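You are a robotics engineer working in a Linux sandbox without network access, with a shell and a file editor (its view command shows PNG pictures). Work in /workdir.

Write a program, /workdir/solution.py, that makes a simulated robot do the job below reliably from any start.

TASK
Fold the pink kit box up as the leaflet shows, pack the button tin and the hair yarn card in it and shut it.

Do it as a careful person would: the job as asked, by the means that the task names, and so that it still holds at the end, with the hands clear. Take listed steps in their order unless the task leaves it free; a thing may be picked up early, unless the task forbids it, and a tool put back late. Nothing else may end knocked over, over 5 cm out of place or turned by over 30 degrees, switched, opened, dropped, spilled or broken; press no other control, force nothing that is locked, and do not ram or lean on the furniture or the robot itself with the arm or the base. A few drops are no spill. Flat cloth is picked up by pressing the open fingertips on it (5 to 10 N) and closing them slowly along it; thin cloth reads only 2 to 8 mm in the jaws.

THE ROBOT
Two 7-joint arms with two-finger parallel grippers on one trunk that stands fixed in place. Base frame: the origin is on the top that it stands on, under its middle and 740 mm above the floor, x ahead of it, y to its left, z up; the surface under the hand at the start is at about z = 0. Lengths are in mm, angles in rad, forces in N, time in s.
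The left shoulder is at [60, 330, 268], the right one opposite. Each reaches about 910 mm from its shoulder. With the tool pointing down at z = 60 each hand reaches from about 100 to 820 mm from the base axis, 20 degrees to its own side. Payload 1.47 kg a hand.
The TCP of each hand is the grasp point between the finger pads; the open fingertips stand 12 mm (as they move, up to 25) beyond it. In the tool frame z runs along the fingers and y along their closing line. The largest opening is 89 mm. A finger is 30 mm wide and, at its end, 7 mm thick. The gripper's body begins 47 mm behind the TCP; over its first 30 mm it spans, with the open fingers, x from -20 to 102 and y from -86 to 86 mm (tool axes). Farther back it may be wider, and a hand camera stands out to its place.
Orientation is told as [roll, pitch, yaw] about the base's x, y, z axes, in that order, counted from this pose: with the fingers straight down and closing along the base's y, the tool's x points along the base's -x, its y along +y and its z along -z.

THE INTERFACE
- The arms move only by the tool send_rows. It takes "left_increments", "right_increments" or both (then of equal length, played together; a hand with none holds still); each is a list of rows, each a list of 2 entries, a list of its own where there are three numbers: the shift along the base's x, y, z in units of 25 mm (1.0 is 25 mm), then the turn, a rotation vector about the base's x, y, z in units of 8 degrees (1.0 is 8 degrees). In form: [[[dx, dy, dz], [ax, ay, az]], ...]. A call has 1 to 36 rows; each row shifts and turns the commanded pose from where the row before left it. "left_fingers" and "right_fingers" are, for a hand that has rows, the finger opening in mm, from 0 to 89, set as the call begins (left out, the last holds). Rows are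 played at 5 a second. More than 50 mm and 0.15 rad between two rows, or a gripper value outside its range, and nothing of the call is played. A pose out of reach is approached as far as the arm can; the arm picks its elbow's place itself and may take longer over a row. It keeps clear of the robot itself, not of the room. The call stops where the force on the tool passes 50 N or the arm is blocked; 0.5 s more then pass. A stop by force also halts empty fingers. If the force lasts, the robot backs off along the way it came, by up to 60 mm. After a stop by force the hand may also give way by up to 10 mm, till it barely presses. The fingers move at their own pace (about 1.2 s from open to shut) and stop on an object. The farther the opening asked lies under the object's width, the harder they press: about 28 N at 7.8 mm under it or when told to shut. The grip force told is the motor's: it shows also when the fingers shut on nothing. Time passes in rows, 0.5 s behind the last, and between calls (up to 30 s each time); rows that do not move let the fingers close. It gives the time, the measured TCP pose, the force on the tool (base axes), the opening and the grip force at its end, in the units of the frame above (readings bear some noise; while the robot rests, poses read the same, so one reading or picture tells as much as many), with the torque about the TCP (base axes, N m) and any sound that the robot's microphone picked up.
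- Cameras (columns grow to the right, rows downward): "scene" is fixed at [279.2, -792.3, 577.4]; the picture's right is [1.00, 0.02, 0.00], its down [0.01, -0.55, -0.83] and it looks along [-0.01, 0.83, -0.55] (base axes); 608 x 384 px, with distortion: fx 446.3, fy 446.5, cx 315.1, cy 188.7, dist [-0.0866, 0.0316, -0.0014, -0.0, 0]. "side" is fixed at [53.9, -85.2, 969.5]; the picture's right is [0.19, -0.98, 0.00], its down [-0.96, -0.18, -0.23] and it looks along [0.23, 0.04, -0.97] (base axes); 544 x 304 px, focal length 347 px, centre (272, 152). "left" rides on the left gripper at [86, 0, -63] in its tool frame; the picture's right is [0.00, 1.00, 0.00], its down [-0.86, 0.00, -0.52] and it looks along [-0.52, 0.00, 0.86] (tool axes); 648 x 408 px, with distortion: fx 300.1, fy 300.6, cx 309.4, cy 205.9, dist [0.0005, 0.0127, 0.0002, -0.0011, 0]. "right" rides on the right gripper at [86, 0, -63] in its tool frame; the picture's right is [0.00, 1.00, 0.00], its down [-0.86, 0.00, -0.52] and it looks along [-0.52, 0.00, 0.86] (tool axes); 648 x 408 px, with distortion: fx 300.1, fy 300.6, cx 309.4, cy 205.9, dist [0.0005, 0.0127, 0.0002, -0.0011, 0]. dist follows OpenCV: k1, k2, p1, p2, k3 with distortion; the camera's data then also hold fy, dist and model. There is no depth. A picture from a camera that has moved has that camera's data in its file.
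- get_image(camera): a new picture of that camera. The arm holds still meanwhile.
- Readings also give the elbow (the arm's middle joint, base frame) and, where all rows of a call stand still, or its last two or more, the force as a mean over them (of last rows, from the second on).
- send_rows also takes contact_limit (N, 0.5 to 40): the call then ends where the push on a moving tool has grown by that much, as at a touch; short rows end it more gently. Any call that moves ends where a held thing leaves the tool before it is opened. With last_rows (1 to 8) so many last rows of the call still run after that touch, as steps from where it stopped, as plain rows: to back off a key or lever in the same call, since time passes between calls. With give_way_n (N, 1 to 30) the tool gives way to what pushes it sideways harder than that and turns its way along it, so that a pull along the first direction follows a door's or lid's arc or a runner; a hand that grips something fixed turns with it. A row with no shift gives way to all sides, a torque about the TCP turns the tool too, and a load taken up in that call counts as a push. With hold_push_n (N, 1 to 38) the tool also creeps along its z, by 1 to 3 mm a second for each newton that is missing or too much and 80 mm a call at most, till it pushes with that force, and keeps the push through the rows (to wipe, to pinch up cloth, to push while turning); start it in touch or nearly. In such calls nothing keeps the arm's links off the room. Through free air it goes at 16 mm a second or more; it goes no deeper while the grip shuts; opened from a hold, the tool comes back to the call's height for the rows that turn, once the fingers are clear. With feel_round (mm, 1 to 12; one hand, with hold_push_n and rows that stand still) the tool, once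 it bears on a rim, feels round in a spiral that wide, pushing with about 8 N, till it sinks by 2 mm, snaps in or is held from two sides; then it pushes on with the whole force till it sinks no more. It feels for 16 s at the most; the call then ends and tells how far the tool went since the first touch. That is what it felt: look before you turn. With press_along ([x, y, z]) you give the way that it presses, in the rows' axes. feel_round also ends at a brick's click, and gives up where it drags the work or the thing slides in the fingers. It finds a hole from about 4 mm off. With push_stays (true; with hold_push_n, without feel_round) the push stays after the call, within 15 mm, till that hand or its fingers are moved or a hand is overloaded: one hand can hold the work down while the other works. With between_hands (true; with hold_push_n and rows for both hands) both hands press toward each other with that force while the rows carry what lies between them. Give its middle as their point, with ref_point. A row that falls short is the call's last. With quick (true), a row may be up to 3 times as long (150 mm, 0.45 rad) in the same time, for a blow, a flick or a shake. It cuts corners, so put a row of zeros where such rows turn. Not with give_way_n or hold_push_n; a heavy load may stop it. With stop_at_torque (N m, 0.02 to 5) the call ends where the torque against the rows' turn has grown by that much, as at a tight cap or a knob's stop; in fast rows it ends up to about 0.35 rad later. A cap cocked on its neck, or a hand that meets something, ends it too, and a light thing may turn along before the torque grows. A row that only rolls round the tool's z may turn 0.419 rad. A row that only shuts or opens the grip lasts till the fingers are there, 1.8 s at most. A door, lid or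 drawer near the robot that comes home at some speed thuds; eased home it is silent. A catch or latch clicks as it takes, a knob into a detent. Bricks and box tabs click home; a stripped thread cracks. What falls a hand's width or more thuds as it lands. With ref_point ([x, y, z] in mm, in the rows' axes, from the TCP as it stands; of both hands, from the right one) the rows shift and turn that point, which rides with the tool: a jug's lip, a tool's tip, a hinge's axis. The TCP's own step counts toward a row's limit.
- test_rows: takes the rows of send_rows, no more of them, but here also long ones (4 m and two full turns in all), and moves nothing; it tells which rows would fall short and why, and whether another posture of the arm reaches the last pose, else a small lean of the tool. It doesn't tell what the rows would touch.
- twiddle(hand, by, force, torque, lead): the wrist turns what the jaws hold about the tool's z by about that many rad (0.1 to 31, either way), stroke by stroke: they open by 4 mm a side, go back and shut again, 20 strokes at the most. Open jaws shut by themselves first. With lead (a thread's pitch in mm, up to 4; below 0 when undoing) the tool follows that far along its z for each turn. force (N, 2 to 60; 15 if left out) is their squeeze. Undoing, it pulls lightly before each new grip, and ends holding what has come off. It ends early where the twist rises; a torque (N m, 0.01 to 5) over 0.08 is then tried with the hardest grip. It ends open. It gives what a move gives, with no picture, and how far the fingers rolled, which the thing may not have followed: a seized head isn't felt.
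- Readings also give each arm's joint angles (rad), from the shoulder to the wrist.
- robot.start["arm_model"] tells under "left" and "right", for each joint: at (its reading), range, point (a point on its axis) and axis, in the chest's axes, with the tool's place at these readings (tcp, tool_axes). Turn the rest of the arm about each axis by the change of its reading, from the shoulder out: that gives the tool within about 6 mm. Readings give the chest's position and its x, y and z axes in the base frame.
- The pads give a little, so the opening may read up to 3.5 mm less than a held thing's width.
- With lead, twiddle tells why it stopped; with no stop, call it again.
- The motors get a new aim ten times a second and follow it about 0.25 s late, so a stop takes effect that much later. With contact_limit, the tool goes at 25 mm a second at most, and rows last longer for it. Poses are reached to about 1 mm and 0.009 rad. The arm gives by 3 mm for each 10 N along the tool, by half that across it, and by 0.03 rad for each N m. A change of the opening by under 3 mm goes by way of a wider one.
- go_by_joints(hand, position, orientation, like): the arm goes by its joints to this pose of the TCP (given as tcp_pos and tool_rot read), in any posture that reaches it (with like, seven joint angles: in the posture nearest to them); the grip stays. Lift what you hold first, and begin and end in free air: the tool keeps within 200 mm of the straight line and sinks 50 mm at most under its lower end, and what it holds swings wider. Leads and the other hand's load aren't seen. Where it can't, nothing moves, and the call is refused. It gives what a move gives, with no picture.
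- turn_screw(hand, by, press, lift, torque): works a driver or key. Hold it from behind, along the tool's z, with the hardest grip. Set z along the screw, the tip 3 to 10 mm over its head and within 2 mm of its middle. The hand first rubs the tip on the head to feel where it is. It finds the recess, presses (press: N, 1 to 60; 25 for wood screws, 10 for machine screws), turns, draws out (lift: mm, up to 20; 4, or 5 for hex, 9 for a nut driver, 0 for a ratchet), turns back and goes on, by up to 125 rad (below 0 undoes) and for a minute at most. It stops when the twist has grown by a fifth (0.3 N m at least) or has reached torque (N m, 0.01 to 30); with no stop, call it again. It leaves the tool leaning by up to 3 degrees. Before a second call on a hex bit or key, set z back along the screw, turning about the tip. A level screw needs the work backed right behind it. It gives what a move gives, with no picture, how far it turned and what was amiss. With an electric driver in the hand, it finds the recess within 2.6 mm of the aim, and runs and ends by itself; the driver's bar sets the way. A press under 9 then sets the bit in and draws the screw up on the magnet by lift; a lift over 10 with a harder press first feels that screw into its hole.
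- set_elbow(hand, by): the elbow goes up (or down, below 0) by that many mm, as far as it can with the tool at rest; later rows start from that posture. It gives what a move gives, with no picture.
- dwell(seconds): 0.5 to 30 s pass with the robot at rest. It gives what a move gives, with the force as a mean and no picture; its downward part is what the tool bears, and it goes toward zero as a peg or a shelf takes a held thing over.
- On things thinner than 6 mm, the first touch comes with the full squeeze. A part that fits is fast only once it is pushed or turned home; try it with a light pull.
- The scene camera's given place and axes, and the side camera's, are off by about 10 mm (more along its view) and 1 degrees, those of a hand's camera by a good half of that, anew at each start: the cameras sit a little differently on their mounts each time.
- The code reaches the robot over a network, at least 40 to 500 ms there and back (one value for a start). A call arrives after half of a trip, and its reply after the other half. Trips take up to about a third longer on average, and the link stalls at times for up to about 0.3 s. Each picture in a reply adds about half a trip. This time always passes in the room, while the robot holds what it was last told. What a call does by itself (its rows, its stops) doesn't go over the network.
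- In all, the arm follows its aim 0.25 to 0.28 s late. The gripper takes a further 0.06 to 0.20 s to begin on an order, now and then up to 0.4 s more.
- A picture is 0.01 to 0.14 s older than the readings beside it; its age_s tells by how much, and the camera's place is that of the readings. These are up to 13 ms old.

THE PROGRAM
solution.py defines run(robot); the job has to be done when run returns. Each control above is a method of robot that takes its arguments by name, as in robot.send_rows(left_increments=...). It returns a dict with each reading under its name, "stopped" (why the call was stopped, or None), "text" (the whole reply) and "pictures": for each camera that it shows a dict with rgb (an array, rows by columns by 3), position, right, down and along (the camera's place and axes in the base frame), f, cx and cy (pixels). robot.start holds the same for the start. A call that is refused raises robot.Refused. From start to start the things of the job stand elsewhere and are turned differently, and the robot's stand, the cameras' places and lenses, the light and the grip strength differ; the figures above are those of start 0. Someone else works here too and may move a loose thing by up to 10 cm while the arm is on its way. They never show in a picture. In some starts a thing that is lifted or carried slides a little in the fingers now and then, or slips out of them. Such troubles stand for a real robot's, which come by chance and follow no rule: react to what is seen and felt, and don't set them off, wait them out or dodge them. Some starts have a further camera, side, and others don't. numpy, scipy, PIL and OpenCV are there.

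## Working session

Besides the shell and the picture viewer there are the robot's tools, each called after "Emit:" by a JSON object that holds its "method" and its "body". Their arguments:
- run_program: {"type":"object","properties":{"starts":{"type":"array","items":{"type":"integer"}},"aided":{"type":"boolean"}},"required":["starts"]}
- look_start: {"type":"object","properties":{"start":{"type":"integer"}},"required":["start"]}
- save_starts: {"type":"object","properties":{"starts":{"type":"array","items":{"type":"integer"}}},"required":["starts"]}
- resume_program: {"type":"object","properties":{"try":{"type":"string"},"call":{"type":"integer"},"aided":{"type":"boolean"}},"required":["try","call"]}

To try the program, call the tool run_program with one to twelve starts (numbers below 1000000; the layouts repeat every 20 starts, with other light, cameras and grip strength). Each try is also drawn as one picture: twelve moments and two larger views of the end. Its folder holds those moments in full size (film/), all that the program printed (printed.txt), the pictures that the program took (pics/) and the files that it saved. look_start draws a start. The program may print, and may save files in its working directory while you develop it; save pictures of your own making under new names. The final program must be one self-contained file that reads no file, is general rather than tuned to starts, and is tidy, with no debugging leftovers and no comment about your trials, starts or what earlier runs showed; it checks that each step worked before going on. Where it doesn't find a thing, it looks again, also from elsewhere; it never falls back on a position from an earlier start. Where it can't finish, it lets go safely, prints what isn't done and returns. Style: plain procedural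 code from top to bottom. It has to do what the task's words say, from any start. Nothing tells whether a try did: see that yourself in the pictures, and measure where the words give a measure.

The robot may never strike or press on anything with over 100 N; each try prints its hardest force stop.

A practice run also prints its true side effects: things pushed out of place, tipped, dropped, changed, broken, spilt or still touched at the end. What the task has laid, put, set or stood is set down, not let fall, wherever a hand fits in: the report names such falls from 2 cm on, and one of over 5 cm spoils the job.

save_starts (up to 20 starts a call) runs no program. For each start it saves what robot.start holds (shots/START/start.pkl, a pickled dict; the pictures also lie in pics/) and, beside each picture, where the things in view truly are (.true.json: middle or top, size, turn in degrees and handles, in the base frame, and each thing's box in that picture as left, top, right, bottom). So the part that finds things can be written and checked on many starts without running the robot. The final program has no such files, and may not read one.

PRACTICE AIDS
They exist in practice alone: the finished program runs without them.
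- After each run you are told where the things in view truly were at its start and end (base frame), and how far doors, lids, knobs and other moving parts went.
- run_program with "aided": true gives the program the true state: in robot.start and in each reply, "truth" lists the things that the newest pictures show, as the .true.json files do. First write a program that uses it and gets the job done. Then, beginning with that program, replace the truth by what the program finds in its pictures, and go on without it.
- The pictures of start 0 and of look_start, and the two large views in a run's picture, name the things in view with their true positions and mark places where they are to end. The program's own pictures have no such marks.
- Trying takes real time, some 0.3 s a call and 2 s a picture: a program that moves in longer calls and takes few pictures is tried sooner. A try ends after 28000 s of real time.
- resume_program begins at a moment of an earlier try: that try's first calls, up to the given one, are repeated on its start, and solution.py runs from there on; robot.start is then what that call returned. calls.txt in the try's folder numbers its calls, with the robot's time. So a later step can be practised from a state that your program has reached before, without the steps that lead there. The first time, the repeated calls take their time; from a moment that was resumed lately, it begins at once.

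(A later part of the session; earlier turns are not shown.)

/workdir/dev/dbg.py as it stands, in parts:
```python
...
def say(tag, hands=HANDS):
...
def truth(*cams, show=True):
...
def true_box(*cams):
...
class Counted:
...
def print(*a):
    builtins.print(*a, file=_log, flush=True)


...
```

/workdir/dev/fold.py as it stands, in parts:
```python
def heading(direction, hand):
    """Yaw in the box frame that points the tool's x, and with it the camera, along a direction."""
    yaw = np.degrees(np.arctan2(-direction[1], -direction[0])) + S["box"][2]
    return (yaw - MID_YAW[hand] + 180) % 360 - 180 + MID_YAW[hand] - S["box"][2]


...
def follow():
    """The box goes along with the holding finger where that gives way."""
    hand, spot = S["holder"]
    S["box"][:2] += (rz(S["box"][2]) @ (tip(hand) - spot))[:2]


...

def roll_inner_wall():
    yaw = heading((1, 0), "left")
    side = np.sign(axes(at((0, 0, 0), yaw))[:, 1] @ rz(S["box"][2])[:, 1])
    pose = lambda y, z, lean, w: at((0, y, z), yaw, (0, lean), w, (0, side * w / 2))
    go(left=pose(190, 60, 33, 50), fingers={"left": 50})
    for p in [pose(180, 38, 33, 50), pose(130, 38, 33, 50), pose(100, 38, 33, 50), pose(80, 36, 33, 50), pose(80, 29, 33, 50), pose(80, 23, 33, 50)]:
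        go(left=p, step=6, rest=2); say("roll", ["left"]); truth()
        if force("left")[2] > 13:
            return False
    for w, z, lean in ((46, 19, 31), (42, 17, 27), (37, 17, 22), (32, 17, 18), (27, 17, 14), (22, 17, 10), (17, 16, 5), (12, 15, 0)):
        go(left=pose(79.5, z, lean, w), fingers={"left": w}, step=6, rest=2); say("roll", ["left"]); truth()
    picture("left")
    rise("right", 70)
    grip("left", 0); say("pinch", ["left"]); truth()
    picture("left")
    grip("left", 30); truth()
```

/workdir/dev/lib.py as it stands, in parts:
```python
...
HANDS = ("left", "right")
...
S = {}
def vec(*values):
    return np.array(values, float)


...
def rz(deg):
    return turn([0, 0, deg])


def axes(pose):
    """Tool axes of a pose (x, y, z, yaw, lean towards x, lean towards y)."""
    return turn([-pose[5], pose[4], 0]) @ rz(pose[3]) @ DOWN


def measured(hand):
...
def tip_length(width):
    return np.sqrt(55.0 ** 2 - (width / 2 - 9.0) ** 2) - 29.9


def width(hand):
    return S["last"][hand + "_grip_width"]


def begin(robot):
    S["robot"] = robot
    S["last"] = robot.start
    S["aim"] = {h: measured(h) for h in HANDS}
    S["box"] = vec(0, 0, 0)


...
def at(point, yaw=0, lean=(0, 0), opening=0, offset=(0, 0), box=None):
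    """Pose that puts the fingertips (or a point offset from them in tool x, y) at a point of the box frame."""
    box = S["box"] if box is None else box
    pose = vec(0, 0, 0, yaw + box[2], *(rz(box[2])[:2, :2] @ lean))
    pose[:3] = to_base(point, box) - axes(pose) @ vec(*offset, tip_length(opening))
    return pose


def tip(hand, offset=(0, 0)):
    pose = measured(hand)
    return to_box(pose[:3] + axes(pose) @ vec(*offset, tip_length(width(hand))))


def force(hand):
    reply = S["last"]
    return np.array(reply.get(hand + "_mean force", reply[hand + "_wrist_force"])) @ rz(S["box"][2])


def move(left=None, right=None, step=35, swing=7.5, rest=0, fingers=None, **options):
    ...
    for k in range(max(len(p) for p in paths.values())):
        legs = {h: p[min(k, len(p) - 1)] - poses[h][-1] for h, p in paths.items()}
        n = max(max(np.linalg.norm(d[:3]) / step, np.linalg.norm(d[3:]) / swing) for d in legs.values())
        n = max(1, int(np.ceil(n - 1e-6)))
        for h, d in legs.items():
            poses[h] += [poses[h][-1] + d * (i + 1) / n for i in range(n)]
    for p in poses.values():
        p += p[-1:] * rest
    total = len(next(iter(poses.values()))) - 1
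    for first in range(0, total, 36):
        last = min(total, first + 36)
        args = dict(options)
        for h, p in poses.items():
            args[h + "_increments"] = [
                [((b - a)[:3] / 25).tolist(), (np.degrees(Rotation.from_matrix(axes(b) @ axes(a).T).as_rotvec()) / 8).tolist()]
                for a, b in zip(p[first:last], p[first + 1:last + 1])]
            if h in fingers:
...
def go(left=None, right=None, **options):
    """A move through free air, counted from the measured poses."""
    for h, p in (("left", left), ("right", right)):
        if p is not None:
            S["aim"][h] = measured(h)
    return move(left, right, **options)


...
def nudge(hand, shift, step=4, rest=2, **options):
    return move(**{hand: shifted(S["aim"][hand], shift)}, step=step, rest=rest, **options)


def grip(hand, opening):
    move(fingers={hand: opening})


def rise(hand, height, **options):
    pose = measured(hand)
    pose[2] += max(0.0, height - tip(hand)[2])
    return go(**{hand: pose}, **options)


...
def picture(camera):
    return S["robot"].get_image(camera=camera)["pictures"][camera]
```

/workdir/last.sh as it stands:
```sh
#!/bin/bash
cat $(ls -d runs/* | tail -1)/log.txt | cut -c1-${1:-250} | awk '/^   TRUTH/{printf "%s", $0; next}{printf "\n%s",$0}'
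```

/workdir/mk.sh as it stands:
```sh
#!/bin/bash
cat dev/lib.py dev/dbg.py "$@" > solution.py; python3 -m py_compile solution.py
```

View /workdir/v/a.png

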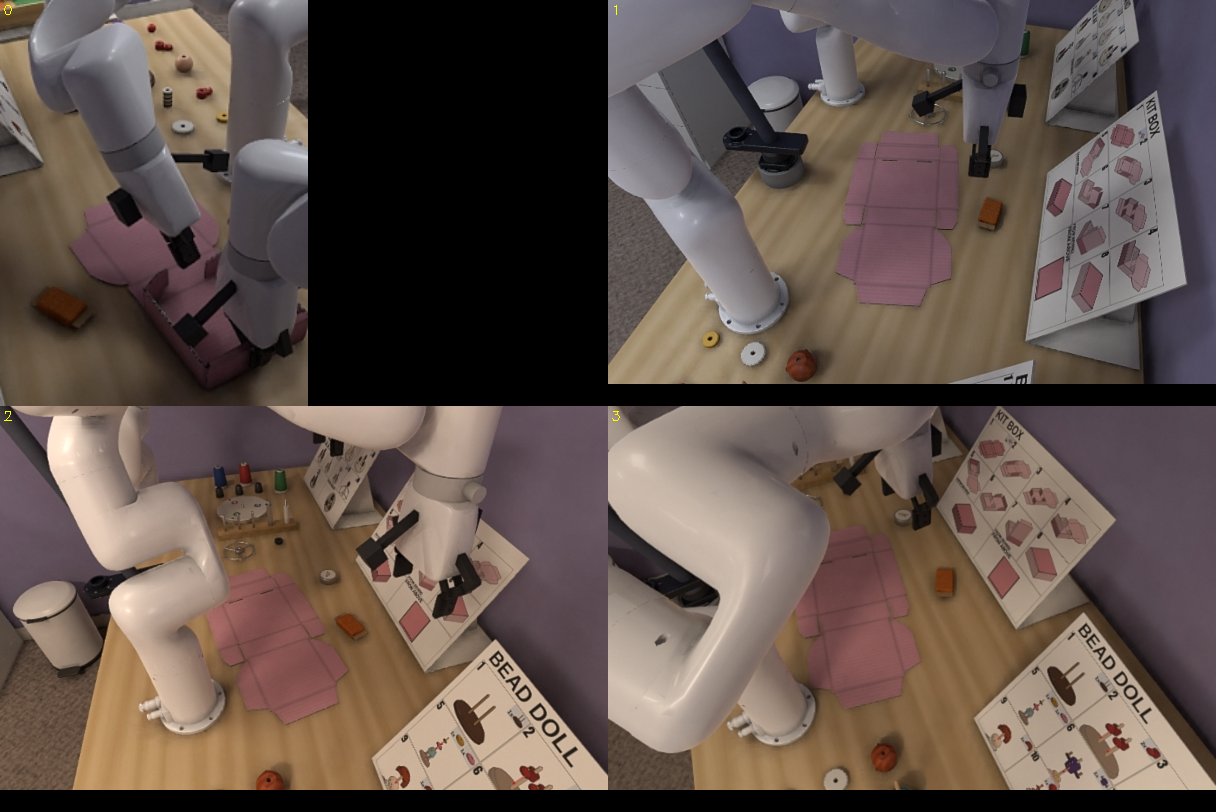

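```bash
cd /workdir && cat >> dev/dbg.py <<'E'


def spheres(pose, w):
    t = tip_length(w)
    L = []
    for s in (-1, 1):
        for x in (-7, 7):
            L += [(x, s * (w / 2 + 1), t - 8, 8), (x, s * (w / 2 + 3), t - 22, 9), (x, s * (w / 2 + 12), -20, 10)]
        L += [(0, s * (w * 0.35 + 28), -38, 13), (0, s * (w * 0.2 + 36), -52, 14), (0, s * 28, -68, 22), (0, s * 16, -95, 30), (-40, s * 8, -95, 22), (-40, s * 8, -115, 22)]
    L += [(0, 0, -68, 22), (0, 0, -125, 40), (0, 0, -160, 42), (0, 0, -200, 45), (0, 0, -245, 48), (88, 0, -68, 21), (65, 0, -92, 10), (45, 0, -112, 10)]
    L = np.array(L, float)
    return pose[:3] + L[:, :3] @ axes(pose).T, L[:, 3], L[:, :3]


def watch(poses, fingers):
    n = len(next(iter(poses.values())))
    worst = {}
    def note(k, d, i, part):
        j = np.unravel_index(d.argmin(), d.shape)
        if d[j] < worst.get(k, (8,))[0]:
            worst[k] = (round(d[j]), f"row {i}/{n}", [np.round(p[q]).astype(int).tolist() for p, q in zip(part, j)])
    for i in range(n):
        G = {h: spheres(poses[h][i] if h in poses else measured(h), max(width(h), fingers.get(h, 0))) for h in HANDS}
        (a, ra, pa), (b, rb, pb) = G["left"], G["right"]
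        note("hands", np.linalg.norm(a[:, None] - b[None], axis=2) - ra[:, None] - rb[None], i, (pa, pb))
        for h in poses:
            c, r, p = G[h]
            note(h + " mast", np.hypot(c[:, 0], c[:, 1]) - r - np.where(c[:, 2] - r < 125, 68, 30), i, (p,))
            note(h + " bases", np.hypot(c[:, 0] - 60, abs(c[:, 1]) - 330) - r - 62 + 1e3 * (c[:, 2] > 380), i, (p,))
            note(h + " table", c[:, 2] - r - 15 + 1e3 * (p[:, 2] > -30), i, (p,))
            lf = S.get("leaflet")
            if lf is not None:
                q = (c - vec(*lf, 0)) @ rz(-9)
                d = (-97 - q[:, 0]) * 0.89 + q[:, 2] * 0.455 - r
                note(h + " leaflet", np.maximum(np.maximum(d, abs(q[:, 1]) - 210 - r), q[:, 2] - 265 - r), i, (p,))
    if worst:
        print("  NEAR", worst)
        if min(v[0] for v in worst.values()) < -6:
            raise SystemExit("collision ahead")
E
python3 - <<'E'
s=open('dev/lib.py').read()
s=s.replace('''    total = len(next''','''    watch(poses, fingers)
    total = len(next''')
open('dev/lib.py','w').write(s)
s=open('dev/fold.py').read()
i=s.index('def roll_inner_wall')
s=s[:i]+'''def roll_inner_wall():
    yaw = heading((1, 0), "left")
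    side = np.sign(axes(at((0, 0, 0), yaw))[:, 1] @ rz(S["box"][2])[:, 1])
    pose = lambda y, z, lean, w: at((36, y, z), yaw, (18, lean), w, (0, side * w / 2))
    go(left=[at((20, 190, 80), heading((0, 1), "left")), pose(190, 60, 33, 50)], fingers={"left": 50})
    follow()
    go(left=[pose(180, 38, 33, 50), pose(80, 38, 33, 50), pose(80, 23, 33, 50)], step=6, rest=1); say("roll", ["left"]); truth()
    for w, z, lean in ((45, 19, 30), (39, 17, 24), (33, 17, 19), (27, 17, 14), (21, 17, 9), (16, 16, 4), (12, 15, 0)):
        go(left=pose(79.5, z, lean, w), fingers={"left": w}, step=6, rest=1); say("roll", ["left"]); truth()
    rise("right", 75)
    grip("left", 0); say("pinch", ["left"]); truth()
    grip("left", 7); say("light", ["left"]); truth()


def press_tabs():
    S["box"][:2] += (rz(S["box"][2]) @ (0, tip("left")[1] - 73.3, 0))[:2]
    yaw = heading((-1, 0), "right")
    pose = lambda z, y=66: at((-45, y, z), yaw, (0, -18))
    go(right=[pose(75, 0), pose(70), pose(60)], step=20); say("over")
    for k in range(12):
        nudge("right", (0, 0, -2.5)); say("down"); truth()
        if force("right")[2] > 36:
            break
    picture("left")
    nudge("right", (0, 0, 25)); say("up"); truth()
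    grip("left", 20); truth()
    grip("left", 50); truth()
'''
open('dev/fold.py','w').write(s)
E
cat > dev/m3.py <<'E'


def run(robot):
    begin(Counted(robot, 154))
    true_box('side')
    S["holder"] = "right", tip("right")
    roll_inner_wall()
    press_tabs()
    truth('side', 'scene', 'left')
E
./mk.sh dev/fold.py dev/m3.py
```

```text
(no output)
```

Emit:
{"method": "resume_program", "body": {"try": "021_start7", "call": 154, "aided": true}}

```text
start 7: the program ran to its end; ended at 370 s after 33 calls; force stops 0; side effects: kit box front is still touched; kit box inner is still touched; picture: runs/024_start7/film.png
truly, at the start (base frame, mm): pink kit box middle [283.0, -113.0, 2.0], turned 166.0 degrees; button tin middle [521.0, 6.0, 10.0], turned 100.0 degrees; pink kit box inside top [283.0, -114.0, 3.0], turned 166.0 degrees; hair yarn card middle [473.0, -210.0, 10.0], turned -64.0 degrees; kit box leaflet middle [678.0, -223.0, 133.0], turned -99.0 degrees; pink kit box inner wall middle [322.0, 36.0, 2.0], turned to 0.0 degrees (shut 90.0, open 0.0); pink kit box wall top middle [315.0, 11.0, 2.0], turned to -0.0 degrees (shut 90.0, open 0.0); pink kit box left lid wing middle [321.0, -327.0, 2.0], turned to 0.0 degrees (shut 90.0, open 0.0); pink kit box left front ear middle [406.0, -38.0, 2.0], turned to -0.0 degrees (shut 90.0, open 0.0); thumb nut middle [440.0, 184.0, 8.0], turned -99.0 degrees; pink kit box front wall middle [308.0, -15.0, 2.0], turned to -0.0 degrees (shut 90.0, open 0.0); thread guide ring middle [315.0, 189.0, 6.0], turned -99.0 degrees; pink kit box left back ear middle [355.0, -234.0, 2.0], turned to 0.0 degrees (shut 90.0, open 0.0); thick mast rod middle [445.0, 275.0, 54.0], turned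 -99.0 degrees; spool pin middle [390.0, 283.0, 40.0], turned -99.0 degrees; white mast rod middle [499.0, 266.0, 53.0], turned -99.0 degrees
truly, at the end (base frame, mm): pink kit box middle [300.0, -99.0, 2.0], turned -179.0 degrees; button tin middle [521.0, 6.0, 10.0], turned 100.0 degrees; pink kit box inside top [300.0, -101.0, 3.0], turned -179.0 degrees; hair yarn card middle [473.0, -210.0, 10.0], turned -64.0 degrees; pink kit box left front ear middle [346.0, -24.0, 25.0], turned to 88.5 degrees (shut 90.0, open 0.0); pink kit box inner wall middle [299.0, -33.0, 47.0], turned to 80.3 degrees (shut 90.0, open 0.0); pink kit box front wall middle [299.0, -15.0, 24.0], turned to 71.8 degrees (shut 90.0, open 0.0); pink kit box wall top middle [299.0, -9.0, 50.0], turned to 42.4 degrees (shut 90.0, open 0.0); pink kit box right front ear middle [252.0, -26.0, 25.0], turned to 88.5 degrees (shut 90.0, open 0.0); pink kit box left side middle [377.0, -98.0, 25.0], turned to 89.8 degrees (shut 90.0, open 0.0); pink kit box right side middle [224.0, -100.0, 25.0], turned to 89.8 degrees (shut 90.0, open 0.0); pink kit box right back ear middle [251.0, -175.0, 25.0], turned to 86.5 degrees (shut 90.0, open 0.0); pink kit box left back ear middle [351.0, -174.0, 25.0], turned to 85.2 degrees (shut 90.0, open 0.0); pink kit box back wall middle [302.0, -199.0, 2.0], turned to 0.1 degrees (shut 90.0, open 0.0); thread guide ring middle [315.0, 189.0, 6.0], turned -99.0 degrees; thumb nut middle [440.0, 184.0, 8.0], turned -99.0 degrees
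truly, parts that move: pink kit box inner wall turns from 90 (shut) to 0 (open) degrees: 0 at the start, 0 to 133 on the way, 80.3 at the end; pink kit box wall top turns from 90 (shut) to 0 (open) degrees: -0 at the start, -1 to 74.1 on the way, 42.4 at the end; pink kit box left lid wing turns from 90 (shut) to 0 (open) degrees: 0 at the start, 0 to 0 on the way, 0 at the end; pink kit box left front ear turns from 90 (shut) to 0 (open) degrees: -0 at the start, -72.1 to 158.6 on the way, 88.5 at the end; pink kit box front wall turns from 90 (shut) to 0 (open) degrees: -0 at the start, -0.1 to 90.7 on the way, 71.8 at the end; pink kit box left back ear turns from 90 (shut) to 0 (open) degrees: 0 at the start, -72.1 to 159.1 on the way, 85.2 at the end; pink kit box right side turns from 90 (shut) to 0 (open) degrees: -0 at the start, -0 to 158.7 on the way, 89.8 at the end; pink kit box right front ear turns from 90 (shut) to 0 (open) degrees: -0 at the start, -71.1 to 161.4 on the way, 88.5 at the end
```

```bash
cd /workdir && ./last.sh
```

```text
   TRUTH [300.0, -104.0, 1.0] -179.0 0 fw=36.8 iw=39.7 lbe=85.4 lfe=85.2 ls=88.5 rbe=86.7 rfe=86.4 rs=89.0 wt=9.5
   BOX 300.0 -103.8 0.6
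[157] roll | l 37.5 59.2 37.1 e -0.7 0.2 0.8 F -0.4 0.3 1.6 w49.6 g0.8     TRUTH fw=90.5 iw=81.4 lfe=90.0 ls=87.6 rfe=90.0 wt=21.5
[158] roll | l 38.0 59.8 30.6 e 0.2 -0.1 0.5 F -0.5 -0.1 3.0 w45.6 g0.8     TRUTH iw=95.0
[159] roll | l 37.8 62.6 24.3 e 0.6 0.7 -0.5 F 0.9 -0.4 1.8 w39.4 g0.4     TRUTH fw=87.4 iw=113.2 wt=19.7
[160] roll | l 36.6 63.1 22.1 e -0.3 -0.7 -0.2 F 1.0 -1.6 2.3 w33.1 g1.1     TRUTH iw=121.1
[161] roll | l 36.3 65.9 19.8 e -0.3 -0.4 -0.5 F 0.6 -2.9 2.2 w27.6 g1.1     TRUTH [300.0, -103.0, 1.0] -179.0 0 fw=89.4 iw=130.1 ls=88.7
[162] roll | l 36.2 67.9 19.2 e 0.1 -1.2 0.5 F 0.8 -5.7 0.2 w21.9 g3.4     TRUTH fw=90.4 iw=133.0 wt=23.4
[163] roll | l 36.3 69.7 17.6 e 0.0 -1.8 1.1 F 1.0 -6.8 3.0 w18.4 g8.4     TRUTH iw=130.4 wt=33.0
[164] CUT | l 36.6 71.2 16.9 e 0.4 0.3 -0.7 F 2.1 -3.8 -0.1 w15.9 g9.7 stopped in row 2 (left hand): the held thing left the tool; the comman 
[164] roll | l 36.6 71.2 16.9 e 0.0 0.0 0.0 F 2.1 -3.8 -0.1 w15.9 g9.7 stopped in row 2 (left hand): the held thing left the tool; the comman    TRUTH [301.0, -103.0, 1.0] -179.0 0 iw=128.0 ls=89.5 wt=39.5
[166] pinch | l 36.1 71.8 16.9 e -0.5 0.5 -0.1 F -0.1 0.1 -0.1 w10.8 g27.6     TRUTH [301.0, -105.0, 4.0] -179.0 2 bw=-1.1 iw=125.5 rs=89.8 wt=50.7
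[167] light | l 36.1 71.9 16.9 e -0.5 0.5 -0.1 F -0.2 0.0 0.1 w10.1 g8.6     TRUTH [300.0, -105.0, 2.0] -179.0 0 iw=121.3 wt=56.6
[168] over | l 36.2 73.4 16.9 e -0.4 0.6 -0.2 F -0.6 0.8 0.3 w9.3 g7.2 | r -44.0 66.9 61.8 e 1.0 1.0 1.8 F -0.3 -0.2 -0.3  
[169] down | l 36.1 73.3 16.9 e -0.5 0.5 -0.2 F -0.0 0.1 -0.1 w9.3 g7.3 | r -44.0 67.0 59.3 e 1.0 1.0 1.8 F 0.2 -0.1 0.1     TRUTH [300.0, -105.0, 2.0] -180.0 0 iw=120.4 wt=58.6
[170] down | l 36.1 73.3 16.9 e -0.5 0.5 -0.2 F -0.2 -0.2 -0.1 w9.3 g6.9 | r -44.0 67.2 56.8 e 1.0 1.2 1.8 F 0.1 0.2 -0.0     TRUTH 
[171] down | l 36.1 73.3 16.9 e -0.5 0.5 -0.2 F -0.1 0.3 0.1 w9.3 g7.2 | r -43.8 67.1 54.4 e 1.2 1.1 1.9 F -0.1 -0.0 -0.5     TRUTH 
[172] down | l 36.1 73.3 16.9 e -0.5 0.5 -0.2 F -0.3 0.0 0.3 w9.3 g7.0 | r -44.4 66.4 51.3 e 0.6 0.4 1.3 F 0.1 0.3 -0.3     TRUTH [300.0, -105.0, 2.0] -179.0 0 wt=59.2
[173] down | l 36.1 73.4 16.9 e -0.5 0.6 -0.2 F 0.4 0.3 -0.1 w9.3 g6.5 | r -44.1 66.6 50.5 e 0.9 0.6 3.0 F -0.0 -0.6 2.9     TRUTH [300.0, -105.0, 2.0] -180.0 1 
[174] down | l 36.3 73.7 16.8 e -0.4 0.9 -0.3 F 0.2 1.5 -0.2 w9.3 g6.6 | r -44.2 67.6 50.0 e 0.8 1.6 4.9 F -1.1 -2.5 7.4     TRUTH [300.0, -105.0, 3.0] -180.0 1 iw=119.3 wt=60.1
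[175] down | l 36.4 73.7 16.8 e -0.3 0.9 -0.3 F 0.9 2.0 0.1 w9.3 g6.8 | r -44.1 67.8 49.6 e 0.8 1.7 7.0 F -0.8 -2.8 11.5     TRUTH 
[176] down | l 36.4 73.9 16.8 e -0.3 1.1 -0.3 F 1.1 2.2 0.4 w9.5 g6.9 | r -44.0 68.1 49.3 e 0.9 1.9 9.2 F -1.2 -3.9 16.6     TRUTH [300.0, -105.0, 4.0] -180.0 2 iw=118.1 wt=61.4
  NEAR {'hands': (8, 'row 3/4', [[-40, 8, -95], [-40, 8, -95]])}
[177] down | l 36.4 74.2 16.7 e -0.3 1.4 -0.4 F 0.9 3.0 0.1 w9.5 g7.3 | r -43.9 68.6 48.0 e 1.0 2.4 10.4 F -2.2 -6.0 21.6     TRUTH iw=109.8 wt=70.2
  NEAR {'hands': (8, 'row 3/4', [[-40, 8, -95], [-40, 8, -95]])}
[178] down | l 36.6 74.5 16.7 e 0.0 1.7 -0.4 F 0.7 4.3 -0.1 w9.5 g7.6 | r -43.7 66.2 41.1 e 1.2 0.1 6.0 F -0.3 -6.6 11.8     TRUTH [299.0, -104.0, 4.0] 180.0 2 iw=107.9 wt=72.3
  NEAR {'hands': (8, 'row 3/4', [[-40, 8, -95], [-40, 8, -95]])}
[179] down | l 36.6 74.7 16.6 e 0.0 1.9 -0.4 F 0.6 4.4 -0.1 w10.2 g7.9 | r -43.7 66.6 40.9 e 1.2 0.4 8.3 F -0.7 -6.5 17.3     TRUTH 
  NEAR {'hands': (8, 'row 3/4', [[-40, 8, -95], [-40, 8, -95]])}
[180] down | l 36.6 75.1 16.7 e 0.0 2.3 -0.4 F 0.7 4.9 0.5 w10.1 g8.7 | r -43.7 67.7 40.6 e 1.1 1.4 10.5 F -1.2 -8.5 22.9     TRUTH [299.0, -103.0, 5.0] 179.0 3 fw=89.8 iw=106.3 wt=73.9
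[182] up | l 36.9 72.7 17.8 e 0.2 -0.1 0.8 F 0.0 -0.3 1.1 w9.7 g7.1 | r -44.1 67.6 57.0 e 0.9 1.6 2.0 F -0.2 -0.0 0.2     TRUTH [300.0, -106.0, 3.0] -180.0 1 iw=111.5 wt=68.5   TRUTH [300.0, -101.0, 2.0] -179.0 0 bw=0.0 fw=88.6 iw=104.9 wt=58.2   TRUTH [300.0, -99.0, 2.0] -179.0 0 fw=71.9 iw=80.3 lfe=88.5 rfe=88.5 wt=42.4   TRUTH 
```

```bash
cd /workdir && ls dev runs && cat mk.sh last.sh
```

```text
dev:
dbg.py
e1.py
e2.py
e3.py
e4.py
e5.py
e6.py
e7.py
e8.py
fold.py
lib.py
m1.py
m2.py
m3.py

runs:
002_start0
003_start8
004_start8
005_start8
006_start8
007_start8
008_start8
009_start8
010_start8
011_start8
012_start7
013_start7
014_start7
015_start7
016_start7
017_start7
018_start7
019_start7
020_start7
021_start7
022_start7
023_start7
024_start7
#!/bin/bash
cat dev/lib.py dev/dbg.py "$@" > solution.py; python3 -m py_compile solution.py
#!/bin/bash
cat $(ls -d runs/* | tail -1)/log.txt | cut -c1-${1:-250} | awk '/^   TRUTH/{printf "%s", $0; next}{printf "\n%s",$0}'
```

```bash
cd /workdir && cat dev/lib.py dev/dbg.py
```

```text
import numpy as np
import cv2
from scipy.spatial.transform import Rotation

HANDS = ("left", "right")
DOWN = np.diag([-1.0, 1.0, -1.0])
UP = np.array([0.0, 0.0, 1.0])
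MID_YAW = {"left": 135.0, "right": -135.0}
S = {}


def vec(*values):
    return np.array(values, float)


def turn(rotvec_deg):
    return Rotation.from_rotvec(np.radians(rotvec_deg)).as_matrix()


def rz(deg):
    return turn([0, 0, deg])


def axes(pose):
    """Tool axes of a pose (x, y, z, yaw, lean towards x, lean towards y)."""
    return turn([-pose[5], pose[4], 0]) @ rz(pose[3]) @ DOWN


def measured(hand):
    reply = S["last"]
    R = Rotation.from_euler("xyz", reply[hand + "_tool_rot"]).as_matrix()
    side = np.hypot(R[0, 2], R[1, 2])
    lean = R[:2, 2] / max(side, 1e-9) * np.degrees(np.arctan2(side, R[2, 2]))
    flat = turn([lean[1], -lean[0], 0]) @ R
    yaw = np.degrees(np.arctan2(flat[1, 0], flat[0, 0]))
    yaw = (yaw - MID_YAW[hand] + 180) % 360 - 180 + MID_YAW[hand]
    return vec(*reply[hand + "_tcp_pos"], yaw, *lean)


def tip_length(width):
    return np.sqrt(55.0 ** 2 - (width / 2 - 9.0) ** 2) - 29.9


def width(hand):
    return S["last"][hand + "_grip_width"]


def begin(robot):
    S["robot"] = robot
    S["last"] = robot.start
    S["aim"] = {h: measured(h) for h in HANDS}
    S["box"] = vec(0, 0, 0)


def to_base(point, box=None):
    box = S["box"] if box is None else box
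    return np.asarray(point, float) @ rz(box[2]).T + vec(box[0], box[1], 0)


def to_box(point, box=None):
    box = S["box"] if box is None else box
    return (np.asarray(point, float) - vec(box[0], box[1], 0)) @ rz(box[2])


def at(point, yaw=0, lean=(0, 0), opening=0, offset=(0, 0), box=None):
    """Pose that puts the fingertips (or a point offset from them in tool x, y) at a point of the box frame."""
    box = S["box"] if box is None else box
    pose = vec(0, 0, 0, yaw + box[2], *(rz(box[2])[:2, :2] @ lean))
    pose[:3] = to_base(point, box) - axes(pose) @ vec(*offset, tip_length(opening))
    return pose


def tip(hand, offset=(0, 0)):
    pose = measured(hand)
    return to_box(pose[:3] + axes(pose) @ vec(*offset, tip_length(width(hand))))


def force(hand):
    reply = S["last"]
    return np.array(reply.get(hand + "_mean force", reply[hand + "_wrist_force"])) @ rz(S["box"][2])


def move(left=None, right=None, step=35, swing=7.5, rest=0, fingers=None, **options):
    """Plays straight legs through the poses given for each hand, from where the hands were last told to be."""
    paths = {h: p if isinstance(p, list) else [p] for h, p in (("left", left), ("right", right)) if p is not None}
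    fingers = fingers or {}
    for h in fingers:
        paths.setdefault(h, [S["aim"][h]])
    poses = {h: [S["aim"][h]] for h in paths}
    for k in range(max(len(p) for p in paths.values())):
        legs = {h: p[min(k, len(p) - 1)] - poses[h][-1] for h, p in paths.items()}
        n = max(max(np.linalg.norm(d[:3]) / step, np.linalg.norm(d[3:]) / swing) for d in legs.values())
        n = max(1, int(np.ceil(n - 1e-6)))
        for h, d in legs.items():
            poses[h] += [poses[h][-1] + d * (i + 1) / n for i in range(n)]
    for p in poses.values():
        p += p[-1:] * rest
    watch(poses, fingers)
    total = len(next(iter(poses.values()))) - 1
    for first in range(0, total, 36):
        last = min(total, first + 36)
        args = dict(options)
        for h, p in poses.items():
            args[h + "_increments"] = [
                [((b - a)[:3] / 25).tolist(), (np.degrees(Rotation.from_matrix(axes(b) @ axes(a).T).as_rotvec()) / 8).tolist()]
                for a, b in zip(p[first:last], p[first + 1:last + 1])]
            if h in fingers:
                args[h + "_fingers"] = float(fingers[h])
        reply = S["last"] = S["robot"].send_rows(**args)
        if reply["stopped"] or "short by" in reply["text"]:
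            say("CUT", list(paths))
            S["aim"].update({h: measured(h) for h in paths})
            return False
        S["aim"].update({h: p[last] for h, p in poses.items()})
    return True


def go(left=None, right=None, **options):
    """A move through free air, counted from the measured poses."""
    for h, p in (("left", left), ("right", right)):
        if p is not None:
            S["aim"][h] = measured(h)
    return move(left, right, **options)


def shifted(pose, shift):
    return pose + vec(*(rz(S["box"][2]) @ shift), 0, 0, 0)


def nudge(hand, shift, step=4, rest=2, **options):
    return move(**{hand: shifted(S["aim"][hand], shift)}, step=step, rest=rest, **options)


def grip(hand, opening):
    move(fingers={hand: opening})


def rise(hand, height, **options):
    pose = measured(hand)
    pose[2] += max(0.0, height - tip(hand)[2])
    return go(**{hand: pose}, **options)


def reach(hand, pose, height=90, opening=None, **options):
    """Up to a height, across and down to the pose."""
    start, over = measured(hand), pose.copy()
    start[2] = max(start[2], height + 25)
    over[2] = max(over[2], height + 25)
    if opening is not None and abs(opening - width(hand)) > 1:
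        go(**{hand: start})
        return go(**{hand: [over, over, pose]}, fingers={hand: opening}, **options)
    return go(**{hand: [start, over, over, pose]}, **options)


def press(hand, newtons):
    for _ in range(14):
        lack = newtons - force(hand)[2]
        if lack < 0.15 * newtons:
            return True
        nudge(hand, -UP * np.clip(lack * 0.22, 0.8, 3.0))
    return False


def picture(camera):
    return S["robot"].get_image(camera=camera)["pictures"][camera]


KNOWN = ("time", "chest", "joint angles", "elbow", "_tcp_pos", "_tool_rot", "_wrist_force", "_moment", "_grip_width", "_finger_force", "allow a turn", "mean force", "truth", "still pressing")


def fm(v):
    return " ".join(f"{x:.1f}" for x in v)


def say(tag, hands=HANDS):
    r = S["last"]
    out = f"[{S.get('calls', 0)}] {tag}"
    for h in hands:
        e = (measured(h) - S["aim"][h])[:3] @ rz(S["box"][2])
        out += f" | {h[0]} {fm(tip(h))} e {fm(e)} F {fm(force(h))}" + (f" w{width(h)} g{r[h + '_finger_force']}" if width(h) > 0.5 else "")
    extra = [l for l in r["text"].splitlines() if not any(k in l.split(":")[0] for k in KNOWN)]
    extra = [e for e in extra if not e.startswith("stopped") and e not in S.setdefault("seen", set())]
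    S["seen"] = S.get("seen", set()) | {e for e in extra if "so far" in e}
    print(out, (r["stopped"] or "")[:70], [e[:200] for e in extra] or "")


def truth(*cams, show=True):
    T = {}
    for c in cams:
        for t in S["robot"].get_image(camera=c).get("truth", []):
            T[t["name"]] = t
    if not cams:
        T = {t["name"]: t for t in S["last"].get("truth", [])}
    if show:
        b = T.get("pink kit box", {})
        key = (b.get("centre"), b.get("yaw"), b.get("tilt"))
        A = {"".join(w[0] for w in n.split()[3:]) if len(n.split()) > 4 else n.split()[-1]: t["now"] for n, t in sorted(T.items()) if "now" in t}
        old = S.get("angles", {})
        print("   TRUTH", *(key if key != S.get("key") else []), " ".join(f"{k}={v}" for k, v in A.items() if abs(v - old.get(k, 0)) > 0.6))
        S["angles"] = {**old, **{k: v for k, v in A.items() if abs(v - old.get(k, 0)) > 0.6}}
        S["key"] = key
    return T


def true_box(*cams):
    b = truth(*cams)["pink kit box"]
    S["box"] = vec(b["centre"][0], b["centre"][1], (b["yaw"] % 360) - 180)
    T = truth(show=False)
    P = {"left side": (100.4, 0), "right side": (-100.4, 0), "back wall": (0, -100.4), "lid": (0, -195.3), "lid flap": (0, -285.6), "front wall": (0, 100.4), "inner wall": (0, 153.7)}
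    A, B = [(0, 0)], [b["centre"][:2]]
    for n, p in P.items():
        t = T.get("pink kit box " + n)
        if t and t["centre"][2] <= 2:
            A.append(p); B.append(t["centre"][:2])
    if len(A) > 2:
        A, B = np.array(A, float), np.array(B, float)
        a, c = A - A.mean(0), B - B.mean(0)
        yaw = np.degrees(np.arctan2((a[:, 0] * c[:, 1] - a[:, 1] * c[:, 0]).sum(), (a * c).sum()))
        S["box"] = vec(*(B.mean(0) - rz(yaw)[:2, :2] @ A.mean(0)), yaw)
    print("   BOX", fm(S["box"]))


class Counted:
    def __init__(self, robot, first=0):
        self.robot = robot
        self.start = robot.start
        self.Refused = robot.Refused
        S["calls"] = first

    def __getattr__(self, name):
        def call(**k):
            S["calls"] += 1
            return getattr(self.robot, name)(**k)
        return call


import builtins
_log = open("log.txt", "w")


def print(*a):
    builtins.print(*a, file=_log, flush=True)


def joints():
    print("   J", *[f"{h[0]} {fm(S['last'][h + '_joint angles'])} el {[round(x) for x in S['last'][h + '_elbow']]}" for h in HANDS])


def spheres(pose, w):
    t = tip_length(w)
    L = []
    for s in (-1, 1):
        for x in (-7, 7):
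            L += [(x, s * (w / 2 + 1), t - 8, 8), (x, s * (w / 2 + 3), t - 22, 9), (x, s * (w / 2 + 12), -20, 10)]
        L += [(0, s * (w * 0.35 + 28), -38, 13), (0, s * (w * 0.2 + 36), -52, 14), (0, s * 28, -68, 22), (0, s * 16, -95, 30), (-40, s * 8, -95, 22), (-40, s * 8, -115, 22)]
    L += [(0, 0, -68, 22), (0, 0, -125, 40), (0, 0, -160, 42), (0, 0, -200, 45), (0, 0, -245, 48), (88, 0, -68, 21), (65, 0, -92, 10), (45, 0, -112, 10)]
    L = np.array(L, float)
    return pose[:3] + L[:, :3] @ axes(pose).T, L[:, 3], L[:, :3]


def watch(poses, fingers):
    n = len(next(iter(poses.values())))
    worst = {}
    def note(k, d, i, part):
        j = np.unravel_index(d.argmin(), d.shape)
        if d[j] < worst.get(k, (8,))[0]:
            worst[k] = (round(d[j]), f"row {i}/{n}", [np.round(p[q]).astype(int).tolist() for p, q in zip(part, j)])
    for i in range(n):
        G = {h: spheres(poses[h][i] if h in poses else measured(h), max(width(h), fingers.get(h, 0))) for h in HANDS}
        (a, ra, pa), (b, rb, pb) = G["left"], G["right"]
        note("hands", np.linalg.norm(a[:, None] - b[None], axis=2) - ra[:, None] - rb[None], i, (pa, pb))
        for h in poses:
            c, r, p = G[h]
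            note(h + " mast", np.hypot(c[:, 0], c[:, 1]) - r - np.where(c[:, 2] - r < 125, 68, 30), i, (p,))
            note(h + " bases", np.hypot(c[:, 0] - 60, abs(c[:, 1]) - 330) - r - 62 + 1e3 * (c[:, 2] > 380), i, (p,))
            note(h + " table", c[:, 2] - r - 15 + 1e3 * (p[:, 2] > -30), i, (p,))
            lf = S.get("leaflet")
            if lf is not None:
                q = (c - vec(*lf, 0)) @ rz(-9)
                d = (-97 - q[:, 0]) * 0.89 + q[:, 2] * 0.455 - r
                note(h + " leaflet", np.maximum(np.maximum(d, abs(q[:, 1]) - 210 - r), q[:, 2] - 265 - r), i, (p,))
    if worst:
        print("  NEAR", worst)
        if min(v[0] for v in worst.values()) < -6:
            raise SystemExit("collision ahead")
```

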